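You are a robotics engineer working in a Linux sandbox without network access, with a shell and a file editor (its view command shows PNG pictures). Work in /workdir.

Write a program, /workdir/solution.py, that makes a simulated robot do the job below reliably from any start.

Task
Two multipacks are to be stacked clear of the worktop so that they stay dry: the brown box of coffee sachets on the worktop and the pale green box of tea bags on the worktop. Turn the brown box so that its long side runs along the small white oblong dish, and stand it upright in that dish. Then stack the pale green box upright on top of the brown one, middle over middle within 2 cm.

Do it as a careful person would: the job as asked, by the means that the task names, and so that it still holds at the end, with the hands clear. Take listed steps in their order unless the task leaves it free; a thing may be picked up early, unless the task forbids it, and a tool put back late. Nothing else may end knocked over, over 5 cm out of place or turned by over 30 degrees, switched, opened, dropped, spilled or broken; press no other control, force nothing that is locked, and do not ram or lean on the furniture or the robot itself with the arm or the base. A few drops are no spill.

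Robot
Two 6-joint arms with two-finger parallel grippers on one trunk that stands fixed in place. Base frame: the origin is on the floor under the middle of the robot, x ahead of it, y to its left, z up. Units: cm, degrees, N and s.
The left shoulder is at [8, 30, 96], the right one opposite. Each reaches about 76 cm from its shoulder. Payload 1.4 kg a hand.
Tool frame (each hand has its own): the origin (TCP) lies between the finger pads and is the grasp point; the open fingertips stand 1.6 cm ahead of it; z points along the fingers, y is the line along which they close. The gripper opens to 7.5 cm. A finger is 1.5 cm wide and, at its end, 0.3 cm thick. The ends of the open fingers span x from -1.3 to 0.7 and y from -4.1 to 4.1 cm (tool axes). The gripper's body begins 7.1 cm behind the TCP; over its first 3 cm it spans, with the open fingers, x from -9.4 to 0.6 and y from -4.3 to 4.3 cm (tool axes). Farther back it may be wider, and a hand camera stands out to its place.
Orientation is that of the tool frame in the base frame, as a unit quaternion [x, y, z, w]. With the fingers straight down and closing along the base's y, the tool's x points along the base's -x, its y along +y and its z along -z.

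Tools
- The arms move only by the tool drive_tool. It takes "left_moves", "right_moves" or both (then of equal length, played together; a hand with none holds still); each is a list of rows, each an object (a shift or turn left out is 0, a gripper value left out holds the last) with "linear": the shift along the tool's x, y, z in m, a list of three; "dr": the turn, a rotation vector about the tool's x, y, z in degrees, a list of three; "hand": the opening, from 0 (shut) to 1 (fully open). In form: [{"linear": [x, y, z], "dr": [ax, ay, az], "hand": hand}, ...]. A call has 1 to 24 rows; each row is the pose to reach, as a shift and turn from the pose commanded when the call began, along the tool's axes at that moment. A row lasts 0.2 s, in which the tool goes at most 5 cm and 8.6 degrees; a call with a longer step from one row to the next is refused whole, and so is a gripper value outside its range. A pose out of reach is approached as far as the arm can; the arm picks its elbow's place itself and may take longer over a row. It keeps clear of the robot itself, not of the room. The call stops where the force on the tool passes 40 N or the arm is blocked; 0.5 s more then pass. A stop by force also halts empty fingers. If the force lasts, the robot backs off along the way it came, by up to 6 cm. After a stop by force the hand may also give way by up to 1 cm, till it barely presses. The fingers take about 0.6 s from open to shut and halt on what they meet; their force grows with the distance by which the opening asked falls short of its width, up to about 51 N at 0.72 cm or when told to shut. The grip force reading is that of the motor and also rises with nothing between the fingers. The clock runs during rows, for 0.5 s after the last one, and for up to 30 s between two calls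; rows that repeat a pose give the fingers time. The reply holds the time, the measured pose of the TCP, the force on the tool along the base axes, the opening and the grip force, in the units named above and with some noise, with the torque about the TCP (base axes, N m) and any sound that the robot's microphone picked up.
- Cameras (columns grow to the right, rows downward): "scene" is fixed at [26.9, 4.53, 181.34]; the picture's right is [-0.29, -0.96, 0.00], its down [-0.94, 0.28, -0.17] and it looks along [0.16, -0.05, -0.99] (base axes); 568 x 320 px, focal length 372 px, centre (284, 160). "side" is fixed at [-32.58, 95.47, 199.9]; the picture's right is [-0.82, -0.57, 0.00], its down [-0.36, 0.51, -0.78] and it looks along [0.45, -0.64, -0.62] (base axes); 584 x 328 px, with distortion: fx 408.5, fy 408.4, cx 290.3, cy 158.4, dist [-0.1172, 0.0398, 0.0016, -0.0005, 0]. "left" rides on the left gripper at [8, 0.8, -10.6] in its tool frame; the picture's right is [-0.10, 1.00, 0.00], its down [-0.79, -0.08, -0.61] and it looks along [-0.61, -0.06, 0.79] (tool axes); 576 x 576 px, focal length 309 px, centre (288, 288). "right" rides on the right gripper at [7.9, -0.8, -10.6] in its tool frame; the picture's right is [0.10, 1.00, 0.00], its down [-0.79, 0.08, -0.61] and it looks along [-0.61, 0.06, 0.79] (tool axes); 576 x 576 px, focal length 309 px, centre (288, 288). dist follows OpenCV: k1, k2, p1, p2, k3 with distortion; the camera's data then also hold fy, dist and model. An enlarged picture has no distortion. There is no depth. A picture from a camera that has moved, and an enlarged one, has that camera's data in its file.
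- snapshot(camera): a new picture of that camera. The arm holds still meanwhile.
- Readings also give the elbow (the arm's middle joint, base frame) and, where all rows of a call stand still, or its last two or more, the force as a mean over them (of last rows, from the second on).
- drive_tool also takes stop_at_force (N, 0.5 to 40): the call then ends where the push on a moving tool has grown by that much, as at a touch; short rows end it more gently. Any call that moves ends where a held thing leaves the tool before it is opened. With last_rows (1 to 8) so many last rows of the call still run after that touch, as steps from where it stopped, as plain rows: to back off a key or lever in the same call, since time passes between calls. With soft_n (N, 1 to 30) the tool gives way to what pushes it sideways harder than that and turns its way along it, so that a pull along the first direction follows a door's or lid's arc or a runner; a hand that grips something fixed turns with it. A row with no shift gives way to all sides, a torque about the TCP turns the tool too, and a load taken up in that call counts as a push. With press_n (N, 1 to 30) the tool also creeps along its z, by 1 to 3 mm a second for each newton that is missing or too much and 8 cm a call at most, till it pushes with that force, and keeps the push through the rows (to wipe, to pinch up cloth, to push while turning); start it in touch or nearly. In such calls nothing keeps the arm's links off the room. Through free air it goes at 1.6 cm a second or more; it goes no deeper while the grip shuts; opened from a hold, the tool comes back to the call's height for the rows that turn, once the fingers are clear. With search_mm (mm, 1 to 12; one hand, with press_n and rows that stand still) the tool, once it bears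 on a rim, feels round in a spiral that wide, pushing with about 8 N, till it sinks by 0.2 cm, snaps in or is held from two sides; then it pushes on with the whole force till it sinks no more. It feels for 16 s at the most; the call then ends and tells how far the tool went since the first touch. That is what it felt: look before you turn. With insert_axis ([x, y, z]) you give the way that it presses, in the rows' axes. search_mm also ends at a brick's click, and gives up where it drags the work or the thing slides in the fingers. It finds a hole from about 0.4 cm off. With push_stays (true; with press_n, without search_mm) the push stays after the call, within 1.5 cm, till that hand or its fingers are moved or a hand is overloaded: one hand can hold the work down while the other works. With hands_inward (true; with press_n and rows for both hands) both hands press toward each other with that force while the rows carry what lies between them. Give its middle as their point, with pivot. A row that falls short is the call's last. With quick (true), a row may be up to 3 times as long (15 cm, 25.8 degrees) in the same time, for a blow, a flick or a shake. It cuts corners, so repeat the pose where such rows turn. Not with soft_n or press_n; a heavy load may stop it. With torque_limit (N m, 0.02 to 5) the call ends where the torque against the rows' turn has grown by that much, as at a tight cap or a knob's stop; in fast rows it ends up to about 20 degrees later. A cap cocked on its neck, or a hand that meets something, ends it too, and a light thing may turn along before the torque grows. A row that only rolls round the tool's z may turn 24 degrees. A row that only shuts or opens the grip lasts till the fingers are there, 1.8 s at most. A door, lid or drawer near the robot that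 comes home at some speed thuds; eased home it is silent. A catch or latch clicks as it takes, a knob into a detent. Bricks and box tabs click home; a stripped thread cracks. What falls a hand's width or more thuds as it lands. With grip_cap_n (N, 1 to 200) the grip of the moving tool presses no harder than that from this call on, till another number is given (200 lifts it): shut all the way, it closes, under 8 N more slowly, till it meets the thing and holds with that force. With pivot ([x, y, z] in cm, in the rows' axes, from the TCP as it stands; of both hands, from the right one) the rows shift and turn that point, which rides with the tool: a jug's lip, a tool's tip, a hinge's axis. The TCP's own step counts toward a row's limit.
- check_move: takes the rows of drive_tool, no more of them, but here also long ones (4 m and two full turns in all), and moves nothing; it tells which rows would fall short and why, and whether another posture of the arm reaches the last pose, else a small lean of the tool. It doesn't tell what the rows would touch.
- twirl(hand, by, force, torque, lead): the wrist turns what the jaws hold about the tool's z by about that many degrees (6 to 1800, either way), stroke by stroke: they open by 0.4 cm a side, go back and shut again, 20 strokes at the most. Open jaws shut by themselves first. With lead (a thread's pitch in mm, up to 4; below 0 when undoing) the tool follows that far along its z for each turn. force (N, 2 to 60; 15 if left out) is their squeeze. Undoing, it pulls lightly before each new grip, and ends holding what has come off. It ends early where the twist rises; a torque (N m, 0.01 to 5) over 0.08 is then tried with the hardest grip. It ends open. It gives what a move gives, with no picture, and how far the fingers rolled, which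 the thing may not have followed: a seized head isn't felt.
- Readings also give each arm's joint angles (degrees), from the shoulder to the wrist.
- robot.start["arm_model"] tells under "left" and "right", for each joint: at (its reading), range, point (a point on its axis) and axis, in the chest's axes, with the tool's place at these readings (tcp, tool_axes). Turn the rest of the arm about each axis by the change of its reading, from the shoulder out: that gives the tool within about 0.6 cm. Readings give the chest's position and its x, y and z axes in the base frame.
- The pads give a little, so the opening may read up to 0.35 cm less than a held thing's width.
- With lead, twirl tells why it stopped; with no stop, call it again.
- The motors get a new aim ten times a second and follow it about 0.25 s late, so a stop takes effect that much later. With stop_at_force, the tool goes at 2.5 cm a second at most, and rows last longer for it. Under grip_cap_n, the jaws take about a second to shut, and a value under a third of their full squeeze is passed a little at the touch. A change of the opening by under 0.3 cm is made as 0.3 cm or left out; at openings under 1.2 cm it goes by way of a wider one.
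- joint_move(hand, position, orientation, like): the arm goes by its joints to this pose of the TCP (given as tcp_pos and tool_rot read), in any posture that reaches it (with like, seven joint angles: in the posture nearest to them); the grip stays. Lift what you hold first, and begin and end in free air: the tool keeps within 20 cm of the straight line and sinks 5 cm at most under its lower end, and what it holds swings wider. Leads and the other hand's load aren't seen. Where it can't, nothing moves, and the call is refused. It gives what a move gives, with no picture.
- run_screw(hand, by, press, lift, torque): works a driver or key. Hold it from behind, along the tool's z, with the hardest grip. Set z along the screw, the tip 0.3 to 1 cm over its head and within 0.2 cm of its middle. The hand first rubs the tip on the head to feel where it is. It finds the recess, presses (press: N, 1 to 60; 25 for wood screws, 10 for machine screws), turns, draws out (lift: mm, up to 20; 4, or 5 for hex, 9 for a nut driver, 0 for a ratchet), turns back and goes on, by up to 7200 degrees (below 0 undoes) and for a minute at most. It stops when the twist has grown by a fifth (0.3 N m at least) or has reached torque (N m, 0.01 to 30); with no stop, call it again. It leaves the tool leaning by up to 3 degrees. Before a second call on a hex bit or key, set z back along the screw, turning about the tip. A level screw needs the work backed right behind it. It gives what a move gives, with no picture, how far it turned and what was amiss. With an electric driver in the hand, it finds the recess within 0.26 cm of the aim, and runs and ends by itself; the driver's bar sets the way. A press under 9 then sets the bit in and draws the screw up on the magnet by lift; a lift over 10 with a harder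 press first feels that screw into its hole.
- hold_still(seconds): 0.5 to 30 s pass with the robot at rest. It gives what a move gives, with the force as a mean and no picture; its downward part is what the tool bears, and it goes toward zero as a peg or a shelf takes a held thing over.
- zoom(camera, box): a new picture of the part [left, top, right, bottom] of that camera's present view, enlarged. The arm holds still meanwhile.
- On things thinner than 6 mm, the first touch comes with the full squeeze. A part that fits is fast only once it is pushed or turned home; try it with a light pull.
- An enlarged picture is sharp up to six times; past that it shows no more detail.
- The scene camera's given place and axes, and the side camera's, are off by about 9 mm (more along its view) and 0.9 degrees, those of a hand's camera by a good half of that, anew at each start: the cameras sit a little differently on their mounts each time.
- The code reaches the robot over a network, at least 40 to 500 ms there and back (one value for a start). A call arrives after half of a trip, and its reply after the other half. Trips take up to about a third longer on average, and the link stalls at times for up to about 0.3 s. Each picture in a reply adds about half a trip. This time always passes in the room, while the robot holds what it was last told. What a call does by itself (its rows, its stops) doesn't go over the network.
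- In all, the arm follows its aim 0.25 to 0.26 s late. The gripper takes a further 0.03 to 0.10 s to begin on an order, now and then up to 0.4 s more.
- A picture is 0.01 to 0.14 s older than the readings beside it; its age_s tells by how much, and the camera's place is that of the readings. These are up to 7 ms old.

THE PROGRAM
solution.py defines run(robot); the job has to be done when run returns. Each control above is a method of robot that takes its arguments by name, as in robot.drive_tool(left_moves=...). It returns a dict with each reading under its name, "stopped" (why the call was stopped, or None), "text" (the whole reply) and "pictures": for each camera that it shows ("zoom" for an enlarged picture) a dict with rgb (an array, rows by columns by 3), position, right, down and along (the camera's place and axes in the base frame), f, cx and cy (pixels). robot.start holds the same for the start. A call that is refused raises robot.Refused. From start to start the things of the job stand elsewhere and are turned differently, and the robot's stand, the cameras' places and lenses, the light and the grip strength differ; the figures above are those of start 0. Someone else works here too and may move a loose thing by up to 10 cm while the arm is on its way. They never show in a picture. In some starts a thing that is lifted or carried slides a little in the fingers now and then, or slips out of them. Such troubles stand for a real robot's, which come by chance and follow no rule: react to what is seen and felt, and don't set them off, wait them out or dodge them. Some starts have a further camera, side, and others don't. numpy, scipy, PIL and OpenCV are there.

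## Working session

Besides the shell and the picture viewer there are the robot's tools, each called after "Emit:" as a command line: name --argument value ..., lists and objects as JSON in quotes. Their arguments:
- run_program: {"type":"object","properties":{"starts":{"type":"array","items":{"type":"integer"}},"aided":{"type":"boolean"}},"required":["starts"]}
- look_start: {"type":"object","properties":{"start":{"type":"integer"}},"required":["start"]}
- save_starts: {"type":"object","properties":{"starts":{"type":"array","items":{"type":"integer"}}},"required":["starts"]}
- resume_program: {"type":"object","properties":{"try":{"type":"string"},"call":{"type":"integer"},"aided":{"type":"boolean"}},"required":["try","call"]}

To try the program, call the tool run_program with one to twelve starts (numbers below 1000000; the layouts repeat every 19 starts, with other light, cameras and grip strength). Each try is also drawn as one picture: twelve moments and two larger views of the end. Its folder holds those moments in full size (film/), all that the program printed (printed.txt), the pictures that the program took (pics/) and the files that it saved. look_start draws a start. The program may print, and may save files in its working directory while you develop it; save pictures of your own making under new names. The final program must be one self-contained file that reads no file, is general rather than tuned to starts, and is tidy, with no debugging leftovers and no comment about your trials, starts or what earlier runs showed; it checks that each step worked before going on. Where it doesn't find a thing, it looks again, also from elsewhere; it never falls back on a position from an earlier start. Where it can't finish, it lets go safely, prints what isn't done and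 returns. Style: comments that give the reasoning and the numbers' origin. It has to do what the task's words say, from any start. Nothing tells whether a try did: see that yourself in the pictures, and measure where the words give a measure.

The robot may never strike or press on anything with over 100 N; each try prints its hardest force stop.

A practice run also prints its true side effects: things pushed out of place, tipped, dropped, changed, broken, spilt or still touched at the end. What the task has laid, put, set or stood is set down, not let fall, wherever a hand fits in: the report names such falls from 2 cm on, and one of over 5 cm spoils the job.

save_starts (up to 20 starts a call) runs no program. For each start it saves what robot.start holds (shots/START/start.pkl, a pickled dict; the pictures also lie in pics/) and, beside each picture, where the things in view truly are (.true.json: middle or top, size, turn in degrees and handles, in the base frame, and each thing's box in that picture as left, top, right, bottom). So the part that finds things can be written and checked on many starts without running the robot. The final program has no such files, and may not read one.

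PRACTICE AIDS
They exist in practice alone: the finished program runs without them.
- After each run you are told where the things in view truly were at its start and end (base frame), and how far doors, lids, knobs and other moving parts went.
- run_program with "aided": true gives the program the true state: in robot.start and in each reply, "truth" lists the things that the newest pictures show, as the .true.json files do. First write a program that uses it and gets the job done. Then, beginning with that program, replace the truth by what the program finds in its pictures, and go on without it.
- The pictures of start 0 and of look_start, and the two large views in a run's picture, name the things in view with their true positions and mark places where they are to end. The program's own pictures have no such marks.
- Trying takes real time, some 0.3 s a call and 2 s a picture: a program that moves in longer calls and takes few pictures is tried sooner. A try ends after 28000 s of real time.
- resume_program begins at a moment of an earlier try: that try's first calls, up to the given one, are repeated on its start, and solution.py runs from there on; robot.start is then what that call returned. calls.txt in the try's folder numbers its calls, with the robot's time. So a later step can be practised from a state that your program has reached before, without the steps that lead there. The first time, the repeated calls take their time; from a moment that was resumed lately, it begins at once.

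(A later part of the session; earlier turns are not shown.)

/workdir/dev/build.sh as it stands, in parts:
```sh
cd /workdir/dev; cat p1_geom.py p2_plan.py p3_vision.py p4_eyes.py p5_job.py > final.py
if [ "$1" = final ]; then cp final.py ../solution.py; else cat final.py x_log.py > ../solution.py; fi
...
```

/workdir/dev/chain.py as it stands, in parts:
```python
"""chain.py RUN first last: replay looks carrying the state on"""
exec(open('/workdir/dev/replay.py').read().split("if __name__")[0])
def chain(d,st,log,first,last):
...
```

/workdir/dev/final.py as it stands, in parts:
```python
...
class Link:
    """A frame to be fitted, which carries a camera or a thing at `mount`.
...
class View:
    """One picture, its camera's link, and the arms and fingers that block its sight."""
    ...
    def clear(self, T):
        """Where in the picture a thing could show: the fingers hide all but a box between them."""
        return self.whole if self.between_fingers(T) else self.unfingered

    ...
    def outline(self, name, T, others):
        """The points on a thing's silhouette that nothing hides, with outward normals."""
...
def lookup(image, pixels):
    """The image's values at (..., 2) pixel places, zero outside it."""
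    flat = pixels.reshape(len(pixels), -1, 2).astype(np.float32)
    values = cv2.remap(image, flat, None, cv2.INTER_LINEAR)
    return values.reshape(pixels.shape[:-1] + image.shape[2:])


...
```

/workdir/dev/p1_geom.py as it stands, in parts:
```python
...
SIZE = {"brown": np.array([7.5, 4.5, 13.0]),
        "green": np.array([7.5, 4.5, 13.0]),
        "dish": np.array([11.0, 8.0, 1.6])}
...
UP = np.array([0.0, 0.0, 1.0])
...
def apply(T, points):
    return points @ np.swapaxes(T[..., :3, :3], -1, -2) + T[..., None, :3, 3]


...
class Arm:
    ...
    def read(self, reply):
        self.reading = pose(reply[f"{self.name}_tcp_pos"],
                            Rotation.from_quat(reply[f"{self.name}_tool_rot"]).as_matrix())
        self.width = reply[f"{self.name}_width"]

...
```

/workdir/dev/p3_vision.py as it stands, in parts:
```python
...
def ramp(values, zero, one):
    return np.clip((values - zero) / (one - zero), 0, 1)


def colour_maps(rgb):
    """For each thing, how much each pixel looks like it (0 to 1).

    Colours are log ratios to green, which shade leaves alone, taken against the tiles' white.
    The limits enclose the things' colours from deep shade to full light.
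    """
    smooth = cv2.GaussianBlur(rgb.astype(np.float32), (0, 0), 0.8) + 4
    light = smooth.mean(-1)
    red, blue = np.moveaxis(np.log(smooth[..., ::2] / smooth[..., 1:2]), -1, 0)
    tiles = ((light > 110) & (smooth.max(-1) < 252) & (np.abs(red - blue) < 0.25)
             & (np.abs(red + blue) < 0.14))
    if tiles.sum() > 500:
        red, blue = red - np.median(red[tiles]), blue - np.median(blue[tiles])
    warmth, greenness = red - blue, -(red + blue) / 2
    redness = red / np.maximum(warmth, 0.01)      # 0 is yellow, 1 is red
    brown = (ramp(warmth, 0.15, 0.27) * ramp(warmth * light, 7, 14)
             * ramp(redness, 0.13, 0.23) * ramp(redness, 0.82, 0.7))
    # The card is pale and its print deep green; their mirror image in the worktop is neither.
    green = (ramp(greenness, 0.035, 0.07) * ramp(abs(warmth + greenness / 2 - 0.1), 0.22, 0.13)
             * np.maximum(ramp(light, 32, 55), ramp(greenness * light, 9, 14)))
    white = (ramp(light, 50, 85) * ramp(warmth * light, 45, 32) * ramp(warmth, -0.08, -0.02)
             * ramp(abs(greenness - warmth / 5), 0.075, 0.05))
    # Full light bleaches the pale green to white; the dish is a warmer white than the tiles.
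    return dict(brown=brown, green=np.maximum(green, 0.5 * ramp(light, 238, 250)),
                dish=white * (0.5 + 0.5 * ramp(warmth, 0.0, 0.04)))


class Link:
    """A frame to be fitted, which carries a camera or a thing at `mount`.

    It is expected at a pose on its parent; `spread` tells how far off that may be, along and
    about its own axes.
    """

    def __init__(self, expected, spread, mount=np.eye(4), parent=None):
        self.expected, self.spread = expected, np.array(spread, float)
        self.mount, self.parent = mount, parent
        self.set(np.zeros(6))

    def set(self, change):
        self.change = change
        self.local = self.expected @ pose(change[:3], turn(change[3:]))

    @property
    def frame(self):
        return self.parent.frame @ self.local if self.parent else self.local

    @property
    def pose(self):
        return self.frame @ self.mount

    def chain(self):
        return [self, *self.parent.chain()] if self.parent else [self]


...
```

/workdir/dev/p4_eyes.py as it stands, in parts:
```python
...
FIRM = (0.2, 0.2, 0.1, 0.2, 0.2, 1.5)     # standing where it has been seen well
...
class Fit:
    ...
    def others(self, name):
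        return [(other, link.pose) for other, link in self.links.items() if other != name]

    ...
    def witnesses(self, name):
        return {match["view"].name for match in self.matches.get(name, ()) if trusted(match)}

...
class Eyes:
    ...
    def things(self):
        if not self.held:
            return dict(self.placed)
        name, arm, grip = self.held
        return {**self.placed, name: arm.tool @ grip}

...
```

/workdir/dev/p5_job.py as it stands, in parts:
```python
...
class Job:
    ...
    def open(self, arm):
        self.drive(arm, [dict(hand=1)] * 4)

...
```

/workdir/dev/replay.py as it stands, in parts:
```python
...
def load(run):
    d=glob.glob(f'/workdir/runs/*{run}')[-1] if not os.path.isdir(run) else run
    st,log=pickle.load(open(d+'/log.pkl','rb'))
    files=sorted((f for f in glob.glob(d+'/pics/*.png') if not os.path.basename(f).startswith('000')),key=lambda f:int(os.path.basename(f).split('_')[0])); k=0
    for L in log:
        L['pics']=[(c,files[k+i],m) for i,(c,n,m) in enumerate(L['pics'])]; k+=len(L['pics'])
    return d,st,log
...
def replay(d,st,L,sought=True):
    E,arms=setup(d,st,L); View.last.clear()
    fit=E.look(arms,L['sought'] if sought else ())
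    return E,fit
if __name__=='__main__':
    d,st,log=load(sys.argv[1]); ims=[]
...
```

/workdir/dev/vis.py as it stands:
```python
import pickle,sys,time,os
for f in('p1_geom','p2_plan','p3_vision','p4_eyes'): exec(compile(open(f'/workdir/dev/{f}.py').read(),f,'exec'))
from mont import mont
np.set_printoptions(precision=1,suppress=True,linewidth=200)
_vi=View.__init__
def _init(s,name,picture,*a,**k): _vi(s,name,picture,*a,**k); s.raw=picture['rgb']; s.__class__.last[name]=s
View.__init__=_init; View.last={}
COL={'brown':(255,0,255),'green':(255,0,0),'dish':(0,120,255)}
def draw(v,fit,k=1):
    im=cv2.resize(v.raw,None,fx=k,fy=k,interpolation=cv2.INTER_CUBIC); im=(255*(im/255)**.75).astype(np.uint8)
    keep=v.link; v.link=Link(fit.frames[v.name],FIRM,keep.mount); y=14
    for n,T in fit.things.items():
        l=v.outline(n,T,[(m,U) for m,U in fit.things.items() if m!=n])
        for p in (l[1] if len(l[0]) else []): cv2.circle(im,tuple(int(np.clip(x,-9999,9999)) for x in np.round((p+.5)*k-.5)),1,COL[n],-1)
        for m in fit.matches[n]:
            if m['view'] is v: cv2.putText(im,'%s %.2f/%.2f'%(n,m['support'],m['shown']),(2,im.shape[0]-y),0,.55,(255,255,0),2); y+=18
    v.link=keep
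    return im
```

View /tmp/a.png

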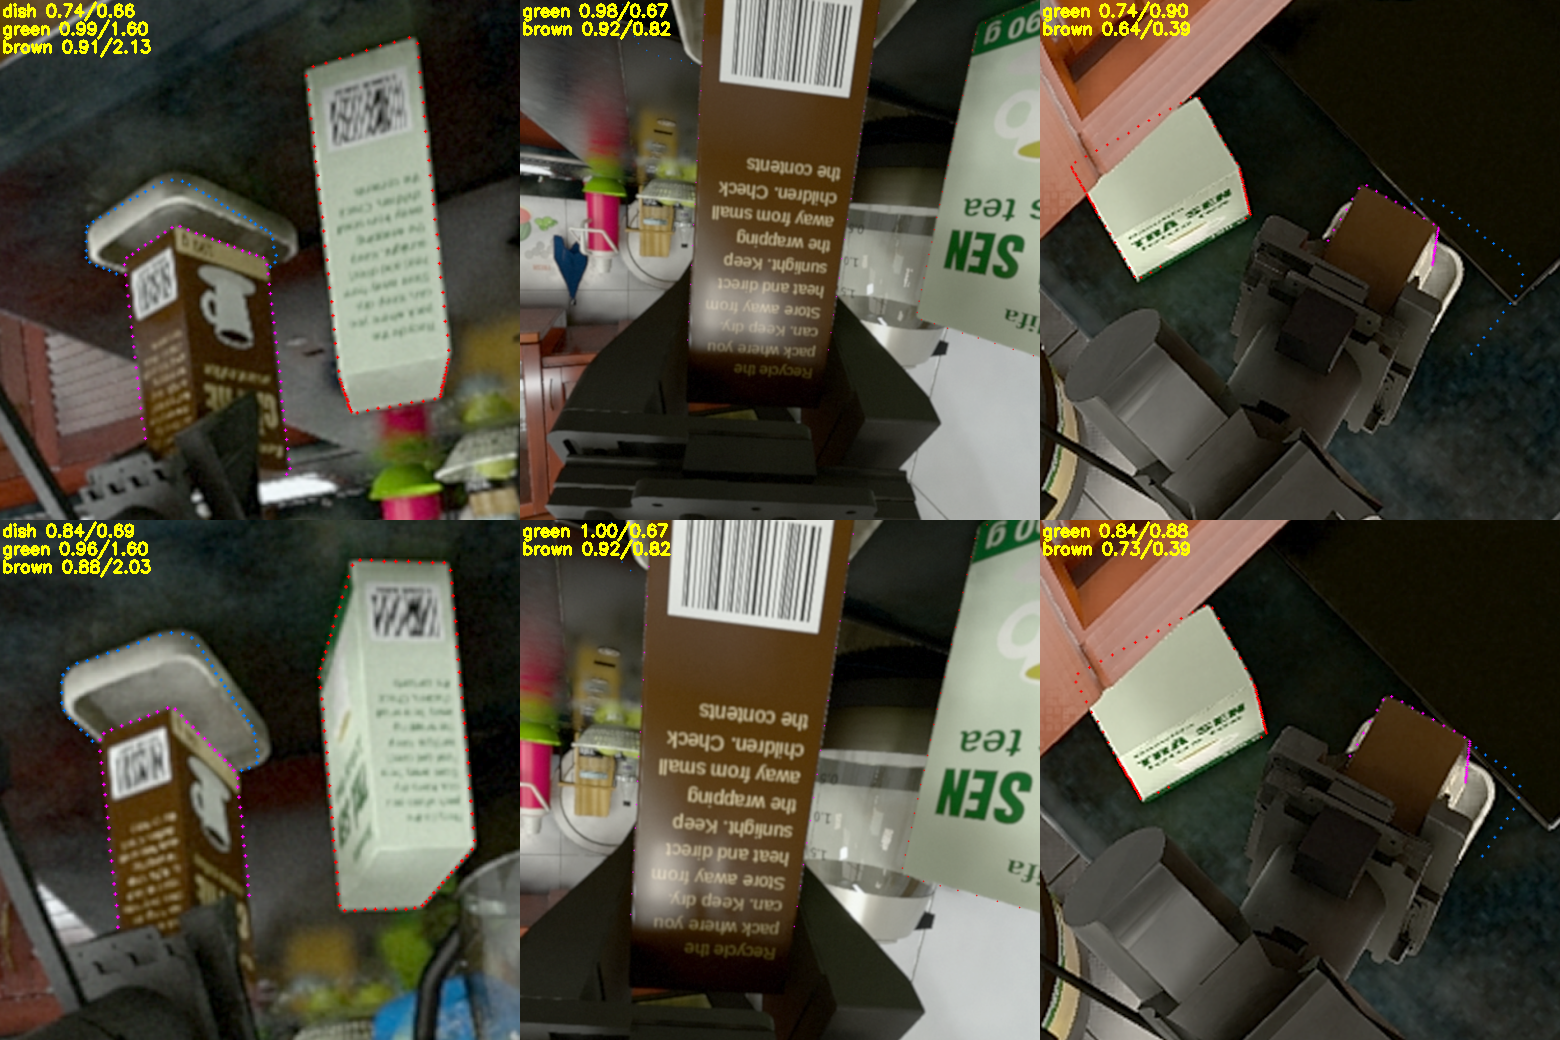

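```bash
cd /workdir/dev; cat > t_dish.py <<'EOF'
exec(open('/workdir/dev/replay.py').read().rsplit('if __name__',1)[0])
from multiprocessing import Pool
_cm=colour_maps
def feats(rgb):
    smooth = cv2.GaussianBlur(rgb.astype(np.float32), (0, 0), 0.8) + 4
    light = smooth.mean(-1)
    red, blue = np.moveaxis(np.log(smooth[..., ::2] / smooth[..., 1:2]), -1, 0)
    tiles = ((light > 110) & (smooth.max(-1) < 252) & (np.abs(red - blue) < 0.25) & (np.abs(red + blue) < 0.14))
    if tiles.sum() > 500: red, blue = red - np.median(red[tiles]), blue - np.median(blue[tiles])
    return np.dstack([light,red-blue,-(red+blue)/2]).astype(np.float32)
def one(run):
    d,st,log=load(run); out=[]
    for i,L in enumerate(log):
        if 'dish' not in L['truth'] or i==0: continue
        E,fit=replay(d,st,L,False)
        err={k:apply(T,UP[None]*SIZE[k][2]/2)[0]-L['truth'][k][0] for k,T in E.things.items() if k in L['truth']}
        if len(err)<3 or np.linalg.norm(err['dish']-(err['brown']+err['green'])/2)>.45: continue
        for v in View.last.values():
            if not any(v.name in fit.witnesses(k) for k in('brown','green')): continue
            v.link=Link(fit.frames[v.name],FIRM,v.link.mount)
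            pts,px,nr,dep,tot=v.outline('dish',fit.things['dish'],fit.others('dish'))
            if len(pts)<12: continue
            ok=lookup(v.clear(fit.things['dish']),px)>.99
            if ok.sum()<12: continue
            F=feats(v.raw); sc=v.focal/dep.mean(); k=np.clip(.3*sc,2.5,6)
            out.append((run,i,v.name,lookup(F,(px-k*nr)[ok]),lookup(F,(px+k*nr)[ok])))
    return out
if __name__=='__main__':
    runs=[os.path.basename(p) for p in sorted(glob.glob('/workdir/runs/00[678]*'))]
    with Pool(2) as p: R=[r for o in p.map(one,runs,1) for r in o]
    pickle.dump(R,open('/tmp/dish.pkl','wb'))
EOF
OMP_NUM_THREADS=1 python3 t_dish.py; python3 - <<'EOF'
import pickle,numpy as np
np.set_printoptions(precision=2,suppress=True,linewidth=200)
R=pickle.load(open('/tmp/dish.pkl','rb'))
P=[2,5,10,25,50,75,90,95]
for cam in(0,1):
  S=[r for r in R if (r[2]=='scene')==cam]; I=np.concatenate([r[3] for r in S]); O=np.concatenate([r[4] for r in S])
  print('scene' if cam else 'hand',len(S))
  for k,n in enumerate(('light','warm','green')): print(' ',n,'in',np.percentile(I[:,k],P),'out',np.percentile(O[:,k],P))
  print('  ratio',np.percentile(I[:,0]/O[:,0],P))
  for lo,hi in((20,40),(40,60),(60,85),(85,120),(120,260)):
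    a=I[(I[:,0]>lo)&(I[:,0]<hi)]; b=O[(O[:,0]>lo)&(O[:,0]<hi)]
    print('   ',lo,hi,'in',len(a),np.percentile(a[:,1],[10,50,90]),np.percentile(a[:,2],[10,50,90]),'out',len(b),np.percentile(b[:,1],[10,50,90]),np.percentile(b[:,2],[10,50,90]))
EOF
```

```text
hand 963
  light in [ 32.81  45.34  61.77  90.94 129.65 180.97 214.16 230.76] out [  6.34   7.4    8.81  13.28  21.26  35.    66.52 135.98]
  warm in [0.05 0.06 0.07 0.08 0.1  0.13 0.2  0.28] out [-0.54 -0.42 -0.33 -0.17 -0.01  0.26  0.61  0.82]
  green in [0.01 0.01 0.02 0.02 0.03 0.04 0.06 0.09] out [-0.38 -0.28 -0.19 -0.03  0.04  0.13  0.24  0.32]
  ratio [ 0.58  0.98  1.71  3.49  5.98  8.81 12.62 16.08]
    20 40 in 1341 [0.13 0.39 0.67] [0.03 0.12 0.26] out 13243 [-0.34 -0.08  0.3 ] [-0.12  0.05  0.18]
    40 60 in 2312 [0.1  0.23 0.36] [0.02 0.06 0.17] out 3588 [-0.22 -0.1   0.66] [-0.23  0.02  0.12]
    60 85 in 4645 [0.08 0.15 0.24] [0.02 0.04 0.07] out 1912 [-0.16 -0.05  0.57] [-0.19  0.    0.05]
    85 120 in 9467 [0.07 0.11 0.17] [0.02 0.03 0.06] out 727 [-0.07  0.    0.45] [-0.14 -0.    0.02]
    120 260 in 22371 [0.06 0.09 0.12] [0.02 0.02 0.03] out 2124 [-0.03 -0.    0.02] [-0.01 -0.    0.01]
scene 284
  light in [ 25.02  34.61  50.3   91.14 134.31 175.69 206.47 222.54] out [  5.39   6.11   7.13  10.35  17.47  35.42 101.29 147.19]
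  warm in [0.01 0.05 0.06 0.08 0.1  0.14 0.23 0.31] out [-0.67 -0.56 -0.46 -0.28 -0.11  0.01  0.14  0.26]
  green in [-0.01  0.01  0.01  0.02  0.03  0.04  0.05  0.07] out [-0.12 -0.07 -0.03  0.    0.05  0.15  0.23  0.28]
  ratio [ 0.47  0.64  1.07  2.82  6.69 11.95 20.13 25.98]
    20 40 in 665 [0.08 0.31 0.6 ] [-0.04  0.04  0.14] out 2531 [-0.4  -0.18  0.07] [-0.03  0.05  0.16]
    40 60 in 827 [0.08 0.22 0.36] [0.   0.04 0.08] out 905 [-0.25 -0.12 -0.04] [-0.02  0.01  0.06]
    60 85 in 1068 [0.1  0.17 0.26] [0.01 0.03 0.06] out 446 [-0.19 -0.07  0.01] [-0.01  0.01  0.06]
    85 120 in 2193 [0.1  0.13 0.19] [0.02 0.03 0.04] out 248 [-0.06  0.01  0.22] [-0.01  0.    0.03]
    120 260 in 7071 [0.06 0.09 0.12] [0.02 0.03 0.04] out 1048 [-0.01  0.01  0.03] [-0.    0.    0.01]<stdin>:9: RuntimeWarning: divide by zero encountered in divide
```

```bash
cd /workdir/dev; N=0 OMP_NUM_THREADS=1 python3 t_all.py '00[678]*'; python3 - <<'EOF'
s=open('p3_vision.py').read()
a=s.index("    white = (ramp(light, 50, 85)"); b=s.index("class Link")
s=s[:a]+'''    # The dish keeps some 12 levels more red than blue even in shade; the worktop is bluish.
    tint, greyish = warmth * light, ramp(abs(greenness - warmth / 5), 0.075, 0.05)
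    cream = ramp(light, 30, 50) * ramp(tint, 1, 6) * ramp(tint, 34, 24)
    white = ramp(light, 50, 85) * ramp(warmth, -0.08, -0.02) * ramp(tint, 45, 32)
    # Full light bleaches both the dish and the pale green to the white of the tiles.
    return dict(brown=brown, green=np.maximum(green, 0.5 * ramp(light, 238, 250)),
                dish=greyish * np.maximum(cream, 0.5 * white))


'''+s[b:]
open('p3_vision.py','w').write(s)
EOF
N=30 OMP_NUM_THREADS=1 python3 t_all.py '00[678]*'
```

```text
1060 time [ 0.21  0.31  7.89 10.83]
rel [0.3  0.63 1.55 3.59] yaw [1.01 2.23 5.4  8.54] chi [0.68 1.67 2.82 3.94] scene [0.43 1.05 2.64 3.72]
brown support [0.68 0.78 0.82 0.88 0.93]
green support [0.72 0.83 0.88 0.93 0.97]
dish support [0.58 0.69 0.73 0.84 0.95]
64 bad
1060 time [ 0.21  0.29  7.6  10.34]
rel [0.28 0.51 0.93 1.2 ] yaw [1.   2.27 4.35 6.31] chi [0.66 1.64 2.78 4.09] scene [0.41 1.04 2.71 3.8 ]
brown support [0.68 0.78 0.82 0.87 0.93]
green support [0.73 0.83 0.87 0.93 0.97]
dish support [0.65 0.75 0.8  0.89 0.98]
20 bad
007:11 2 pick b:r1.2   g:r2.1   d:?0.0   g[0.6 0.3 0.3] 0 b[0.6 0.3 0. ] -1 d[0.7 0.3 0. ] -1 chi 0.5
007:5 13 pick b:lr2.5  g:r1.7   d:lr1.3  b[ 0.2 -0.5 -0.1] 1 d[-0.  -0.3 -0. ] 1 g[0.1 0.1 0.1] -4 chi 2.1
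007:5 25 pick b:lr3.6  g:?0.5   d:r1.0   d[-0.  0.  0.] 0 g[-0.2 -0.1  0. ] 1 b[-0. -0. -0.] 0 chi 1.5
007:5 32 carry b:lr2.3  g:?0.1   d:r0.8   d[-0. -0. -0.] 0 g[-0.2 -0.   0.1] 1 b[ 0.1  0.1 -0.2] 1 L3/1 chi 1.9
007:6 7 carry b:lr2.3  g:r1.5   d:l1.2   g[-0.   0.6  0. ] 4 d[-0.3  0.6  0. ] -1 b[-0.2  0.5 -0.1] -1 L3/4 chi 1.3
007:7 51 pick b:r0.3   g:r1.2   d:0.0    d[ 0.2 -0.   0.1] 1 g[0.4 0.3 0. ] -4 b[ 0.1 -0.1  0.1] 1 chi 2.4
007:7 55 pick b:r0.3   g:r1.4   d:0.0    d[ 0.2 -0.   0.1] 1 g[0.4 0.2 0.1] -3 b[ 0.1 -0.1  0. ] 1 chi 1.7
007:8 21 pick b:r1.1   g:r1.3   d:r0.3   b[ 0.1 -0.7 -0.1] -1 d[ 0.4 -0.5 -0. ] -1 g[ 0.4 -0.4  0. ] 4 chi 1.0
008:13 2 pick b:r1.2   g:r1.1   d:?0.1   g[ 0.4 -0.   0.3] 0 b[ 0.7  0.1 -0. ] 0 d[ 0.6 -0.1  0.1] 0 chi 0.9
008:13 3 pick b:r1.1   g:r1.0   d:?0.1   g[ 0.5 -0.   0.3] 1 b[0.6 0.1 0. ] 0 d[ 0.6 -0.1  0.1] 0 chi 0.6
008:13 17 pick b:?0.0   g:r1.5   d:0.0    g[0.1 0.2 0.3] 0 d[0.4 0.1 0.1] 1 b[0.4 0.1 0.1] -0 chi 1.2
008:18 15 pick b:r1.4   g:r2.2   d:r0.3   b[ 0.4 -0.3 -0.1] -5 d[-0.4  0.5  0.1] 1 g[ 0.1  0.5 -0. ] 0 chi 1.5
008:21 15 pick b:r1.3   g:r1.3   d:0.1    b[ 0.7  1.  -0.1] 3 d[0.3 0.5 0. ] 1 g[ 0.1  0.9 -0. ] -3 chi 1.7
008:21 32 pick b:l0.8   g:l1.4   d:?0.1   d[-0.   0.4  0.1] 1 g[-0.1  0.6  0. ] 0 b[0.1 0.6 0. ] 1 chi 0.7
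008:21 33 pick b:l0.7   g:l1.1   d:?0.1   d[-0.   0.4  0.1] 1 g[-0.1  0.6 -0. ] 0 b[0.1 0.6 0.1] 1 chi 0.6
008:4 52 carry b:lr2.5  g:lr1.9  d:l0.8   d[ 0.1 -1.  -0.3] -2 g[-0.1 -0.   0.2] -2 b[-0.   0.   0.2] -1 chi 0.3
008:7 15 pick b:r1.2   g:r1.4   d:0.1    b[ 0.7  0.  -0. ] -4 d[ 0.2  0.1 -0. ] 0 g[-0.   0.7  0. ] 2 chi 1.2
008:7 33 pick b:r0.3   g:r1.4   d:0.0    d[ 0.2 -0.1  0. ] 0 g[0.1 0.3 0.1] 5 b[ 0.2 -0.1  0. ] -1 chi 2.0
008:7 35 pick b:?0.1   g:r1.4   d:0.0    d[ 0.2 -0.1  0. ] 0 g[0.2 0.3 0.1] 1 b[ 0.2 -0.1  0.1] -1 chi 1.2
008:7 36 pick b:?0.0   g:r1.1   d:0.0    d[ 0.2 -0.1  0. ] 0 g[0.2 0.1 0.1] 0 b[ 0.2 -0.1  0.1] -1 chi 0.7
```

```bash
cd /workdir/dev; ls -la; cat build.sh; wc -l p*.py x_log.py; cat p1_geom.py
```

```text
total 308
drwxr-xr-x 2 agent agent  4096 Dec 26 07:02 .
drwxr-xr-x 7 agent agent  4096 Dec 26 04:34 ..
-rw-r--r-- 1 agent agent   283 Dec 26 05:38 build.sh
-rw-r--r-- 1 agent agent  1798 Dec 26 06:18 chain.py
-rw-r--r-- 1 agent agent 74783 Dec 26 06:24 final.py
-rw-r--r-- 1 agent agent  2230 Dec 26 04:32 kin.py
-rw-r--r-- 1 agent agent   700 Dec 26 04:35 mont.py
-rw-r--r-- 1 agent agent 13875 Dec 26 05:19 old_p3.txt
-rw-r--r-- 1 agent agent  8122 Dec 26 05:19 old_p4.txt
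-rw-r--r-- 1 agent agent  8495 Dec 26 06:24 p1_geom.py
-rw-r--r-- 1 agent agent 16499 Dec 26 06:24 p2_plan.py
-rw-r--r-- 1 agent agent 21788 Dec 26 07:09 p3_vision.py
-rw-r--r-- 1 agent agent 13182 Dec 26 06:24 p4_eyes.py
-rw-r--r-- 1 agent agent 14980 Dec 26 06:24 p5_job.py
-rw-r--r-- 1 agent agent  2601 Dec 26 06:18 replay.py
-rw-r--r-- 1 agent agent  1114 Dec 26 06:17 show.py
-rw-r--r-- 1 agent agent   911 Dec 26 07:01 summ.py
-rw-r--r-- 1 agent agent  2568 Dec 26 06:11 t_all.py
-rw-r--r-- 1 agent agent  1098 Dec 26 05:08 t_cam.py
-rw-r--r-- 1 agent agent  1775 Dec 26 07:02 t_dish.py
-rw-r--r-- 1 agent agent  2159 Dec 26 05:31 t_eyes.py
-rw-r--r-- 1 agent agent  2266 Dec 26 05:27 t_faces.py
-rw-r--r-- 1 agent agent  1369 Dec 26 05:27 t_faces2.py
-rw-r--r-- 1 agent agent   895 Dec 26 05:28 t_levels.py
-rw-r--r-- 1 agent agent   682 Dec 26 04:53 t_log.py
-rw-r--r-- 1 agent agent   996 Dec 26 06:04 t_narrow.py
-rw-r--r-- 1 agent agent  1077 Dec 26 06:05 t_narrow2.py
-rw-r--r-- 1 agent agent  1174 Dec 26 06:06 t_narrow3.py
-rw-r--r-- 1 agent agent  1179 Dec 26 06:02 t_parts.py
-rw-r--r-- 1 agent agent   610 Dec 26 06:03 t_parts2.py
-rw-r--r-- 1 agent agent  2100 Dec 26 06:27 t_plan.py
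-rw-r--r-- 1 agent agent   397 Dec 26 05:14 t_show.py
-rw-r--r-- 1 agent agent  2792 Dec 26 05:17 t_stats.py
-rw-r--r-- 1 agent agent  1129 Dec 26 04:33 tri.py
-rw-r--r-- 1 agent agent  1091 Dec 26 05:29 vis.py
-rw-r--r-- 1 agent agent  5500 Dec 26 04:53 x_aided.py
-rw-r--r-- 1 agent agent  3614 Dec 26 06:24 x_log.py
cd /workdir/dev; cat p1_geom.py p2_plan.py p3_vision.py p4_eyes.py p5_job.py > final.py
if [ "$1" = final ]; then cp final.py ../solution.py; else cat final.py x_log.py > ../solution.py; fi
python3 -c "import ast;ast.parse(open('/workdir/solution.py').read())"; wc -l ../solution.py
  211 p1_geom.py
  303 p2_plan.py
  413 p3_vision.py
  245 p4_eyes.py
  318 p5_job.py
   60 x_log.py
 1550 total
import itertools
from contextlib import suppress

import cv2
import numpy as np
from scipy.spatial import ConvexHull
from scipy.spatial.transform import Rotation

# Lengths are in cm and angles in degrees. A pose is a 4 x 4 matrix in the base frame.
# A thing's pose has its origin in the middle of its foot, x along its long side, z up.
SIZE = {"brown": np.array([7.5, 4.5, 13.0]),
        "green": np.array([7.5, 4.5, 13.0]),
        "dish": np.array([11.0, 8.0, 1.6])}
TITLE = {"brown": "the brown box", "green": "the green box", "dish": "the dish"}
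SUPPORT = {"brown": "dish", "green": "brown"}
BOX_HEIGHT = 13.0
DISH_FLOOR = 0.4        # the dish's floor over the worktop
WORKTOP = 80.0          # nominal height; each thing's own foot is measured
CEILING = 137.0         # 7 cm under the wall cupboards
OPEN = 7.5              # the jaws' full opening
UP = np.array([0.0, 0.0, 1.0])


class Trouble(Exception):
    """A step cannot be done as planned."""


# ---------------------------------------------------------------- poses

def pose(position=(0, 0, 0), rotation=np.eye(3)):
    T = np.eye(4)
    T[:3, :3], T[:3, 3] = rotation, position
    return T


def turn(vector):
    return Rotation.from_rotvec(vector, degrees=True).as_matrix()


def turn_vector(rotation):
    return Rotation.from_matrix(rotation).as_rotvec(degrees=True)


def upright(position, yaw):
    return pose(position, turn(UP * yaw))


def yaw_of(T):
    return np.degrees(np.arctan2(T[1, 0], T[0, 0]))


def lean_of(T):
    return np.degrees(np.arccos(np.clip(T[2, 2], -1, 1)))


def skew(a, b):
    """Angle between two long sides, which have no front or back."""
    return (a - b + 90) % 180 - 90


def raised(T, height):
    return pose(UP * height) @ T


def backed(T, distance):
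    return T @ pose((0, 0, -distance))


def apply(T, points):
    return points @ np.swapaxes(T[..., :3, :3], -1, -2) + T[..., None, :3, 3]


def inverse(T):
    return np.linalg.inv(T)


def gap(A, B):
    """Distance and angle between two poses."""
    return (np.linalg.norm(A[:3, 3] - B[:3, 3]),
            np.linalg.norm(turn_vector(A[:3, :3].T @ B[:3, :3])))


def hand_axes(heading, tilt):
    """Jaws closing level, fingers swung from straight down toward `heading` by `tilt`."""
    return turn(UP * heading) @ turn([0, 180 - tilt, 0])


def between(A, B, shares):
    """Poses on the straight way from A to B."""
    shares = np.asarray(shares, float)[:, None]
    way = np.tile(np.eye(4), (len(shares), 1, 1))
    way[:, :3, :3] = A[:3, :3] @ turn(shares * turn_vector(A[:3, :3].T @ B[:3, :3]))
    way[:, :3, 3] = A[:3, 3] + shares * (B[:3, 3] - A[:3, 3])
    return way


def sampled(waypoints):
    """Poses at most 2 cm and 8 degrees apart along a chain of waypoints."""
    parts = [waypoints[0][None]]
    for A, B in zip(waypoints, waypoints[1:]):
        distance, angle = gap(A, B)
        count = int(max(distance / 2, angle / 8)) + 1
        parts.append(between(A, B, np.arange(1, count + 1) / count))
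    return np.concatenate(parts)


def box_distance(points, T, size):
    """Signed distance of points from a box that stands at pose T."""
    local = (points - T[:3, 3]) @ T[:3, :3] - UP * size[2] / 2
    excess = np.abs(local) - size / 2
    return np.linalg.norm(np.maximum(excess, 0), axis=-1) + np.minimum(excess.max(axis=-1), 0)


# ---------------------------------------------------------------- the arms

def hand_balls(width):
    """The hand as balls (x, y, z, radius) in the tool frame.

    Fingers, body and camera follow the robot's data; the finger slides stand out
    to about 7.5 cm a side.
    """
    balls = [(8, 0, -10.6, 2.2), (5, 0, -11.3, 1.2), (2, 0, -12, 1.2),
             (-4.4, 0, -12, 3.4), (-4.4, 0, -16.6, 3.6)]
    balls += [(x, y, -8.7, 1.6) for x in (-8, -4.4, -0.9) for y in (-6, -3, 0, 3, 6)]
    for side in (-1, 1):
        balls += [(x, side * (width / 2 + y), z, radius) for x, y, z, radius in (
            (-0.3, 0.5, 1.0, 0.7), (-0.7, 0.8, -1.0, 1.0), (-0.8, 1.2, -3.2, 1.4),
            (-3.0, 1.1, -3.4, 1.3), (-1.0, 1.6, -5.8, 1.7), (-4.4, 1.6, -5.8, 1.7))]
    return np.array(balls, float)


class Arm:
    """Kinematics and outline of one arm, with its latest readings."""

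    HAND = hand_balls(OPEN)

    def __init__(self, name, start):
        self.name = name
        model = start["arm_model"][name]
        points = np.array(model["point"]) + start["chest position"]
        tcp = np.array(model["tcp"]) + start["chest position"]
        axes = np.array(model["tool_axes"])
        self.base = np.array([*points[0, :2], points[1, 2]])
        self.shoulder_out = np.linalg.norm(points[1] - self.base)
        self.upper = np.linalg.norm(points[3] - points[1])
        self.fore = np.linalg.norm(points[4] - points[3])
        # The last two axes meet in the wrist point, which is fixed in the tool frame.
        on_roll, on_swing = axes @ (points[6] - tcp), axes @ (points[5] - tcp)
        self.wrist = np.array([on_roll[0], 0.0, on_swing[2]])
        self.link = np.linalg.norm(tcp + self.wrist @ axes - points[4])
        cosine = (points[3] - points[1]) @ (points[4] - points[3]) / (self.upper * self.fore)
        self.straight = model["at"][3] - np.degrees(np.arccos(cosine))
        self.ranges = np.array(model["range"])[[0, 1, 3, 4, 5, 6]]
        self.error = np.eye(4)      # true tool pose in the read one, as the cameras find it
        self.read(start)
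        self.home = self.reading

    @property
    def tool(self):
        return self.reading @ self.error

    def read(self, reply):
        self.reading = pose(reply[f"{self.name}_tcp_pos"],
                            Rotation.from_quat(reply[f"{self.name}_tool_rot"]).as_matrix())
        self.width = reply[f"{self.name}_width"]

    def solve(self, poses):
        """Closed-form posture for tool poses: joint angles, joint places and the margin.

        The margin is the least angle left to any joint's stop; 1 cm of unused reach
        counts as 5 degrees.
        """
        poses = np.reshape(poses, (-1, 4, 4))
        x, z = poses[:, :3, 0], poses[:, :3, 2]
        wrist = apply(poses, self.wrist[None])[:, 0]
        yaw = np.arctan2(*(wrist - self.base)[:, 1::-1].T)
        out = np.stack([np.cos(yaw), np.sin(yaw), 0 * yaw], 1)
        across = np.cross(UP, out)
        swing = np.clip((z * across).sum(1), -0.9999, 0.9999)
        link = (z - swing[:, None] * across) / np.sqrt(1 - swing ** 2)[:, None]
        motor = np.cross(across, link)
        roll = np.arctan2((np.cross(motor, x) * z).sum(1), (motor * x).sum(1))
        shoulder = self.base + self.shoulder_out * out
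        pitch_joint = wrist - self.link * link
        ahead, above = ((pitch_joint - shoulder) * out).sum(1), (pitch_joint - shoulder)[:, 2]
        span = np.hypot(ahead, above)
        bend = np.arccos(np.clip((span ** 2 - self.upper ** 2 - self.fore ** 2)
                                 / (2 * self.upper * self.fore), -1, 1))
        lift = np.arctan2(ahead, above) - np.arctan2(self.fore * np.sin(bend),
                                                     self.upper + self.fore * np.cos(bend))
        elbow = shoulder + self.upper * (np.sin(lift)[:, None] * out + np.cos(lift)[:, None] * UP)
        pitch = np.arctan2((link * out).sum(1), link[:, 2]) % (2 * np.pi)
        angles = np.degrees([yaw, lift, bend, pitch - lift - bend, np.arcsin(swing), roll]).T
        angles += [0, 0, self.straight, -self.straight, 90, 0]
        margin = np.minimum(angles - self.ranges[:, 0], self.ranges[:, 1] - angles).min(1)
        margin = np.minimum(margin, 5 * (self.upper + self.fore - span))
        return dict(angles=angles, margin=margin, shoulder=shoulder, elbow=elbow, across=across,
                    pitch_joint=pitch_joint, wrist=wrist, motor=motor)

    def margin(self, poses):
        return self.solve(poses)["margin"]

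    def balls(self, poses, width=OPEN):
        """Centres (pose, ball, xyz) and radii of balls that cover the arm."""
        poses = np.reshape(poses, (-1, 4, 4))
        joints = self.solve(poses)
        links = [a + share * (b - a) for share in (0.2, 0.4, 0.6, 0.8, 1.0) for a, b in
                 ((joints["shoulder"], joints["elbow"]), (joints["elbow"], joints["pitch_joint"]))]
        links.append(joints["wrist"] - 6 * joints["motor"])
        centres = np.concatenate([apply(poses, hand_balls(width)[:, :3]), np.stack(links, 1)], 1)
        return centres, np.concatenate([self.HAND[:, 3], np.full(len(links), 4.3)])
```

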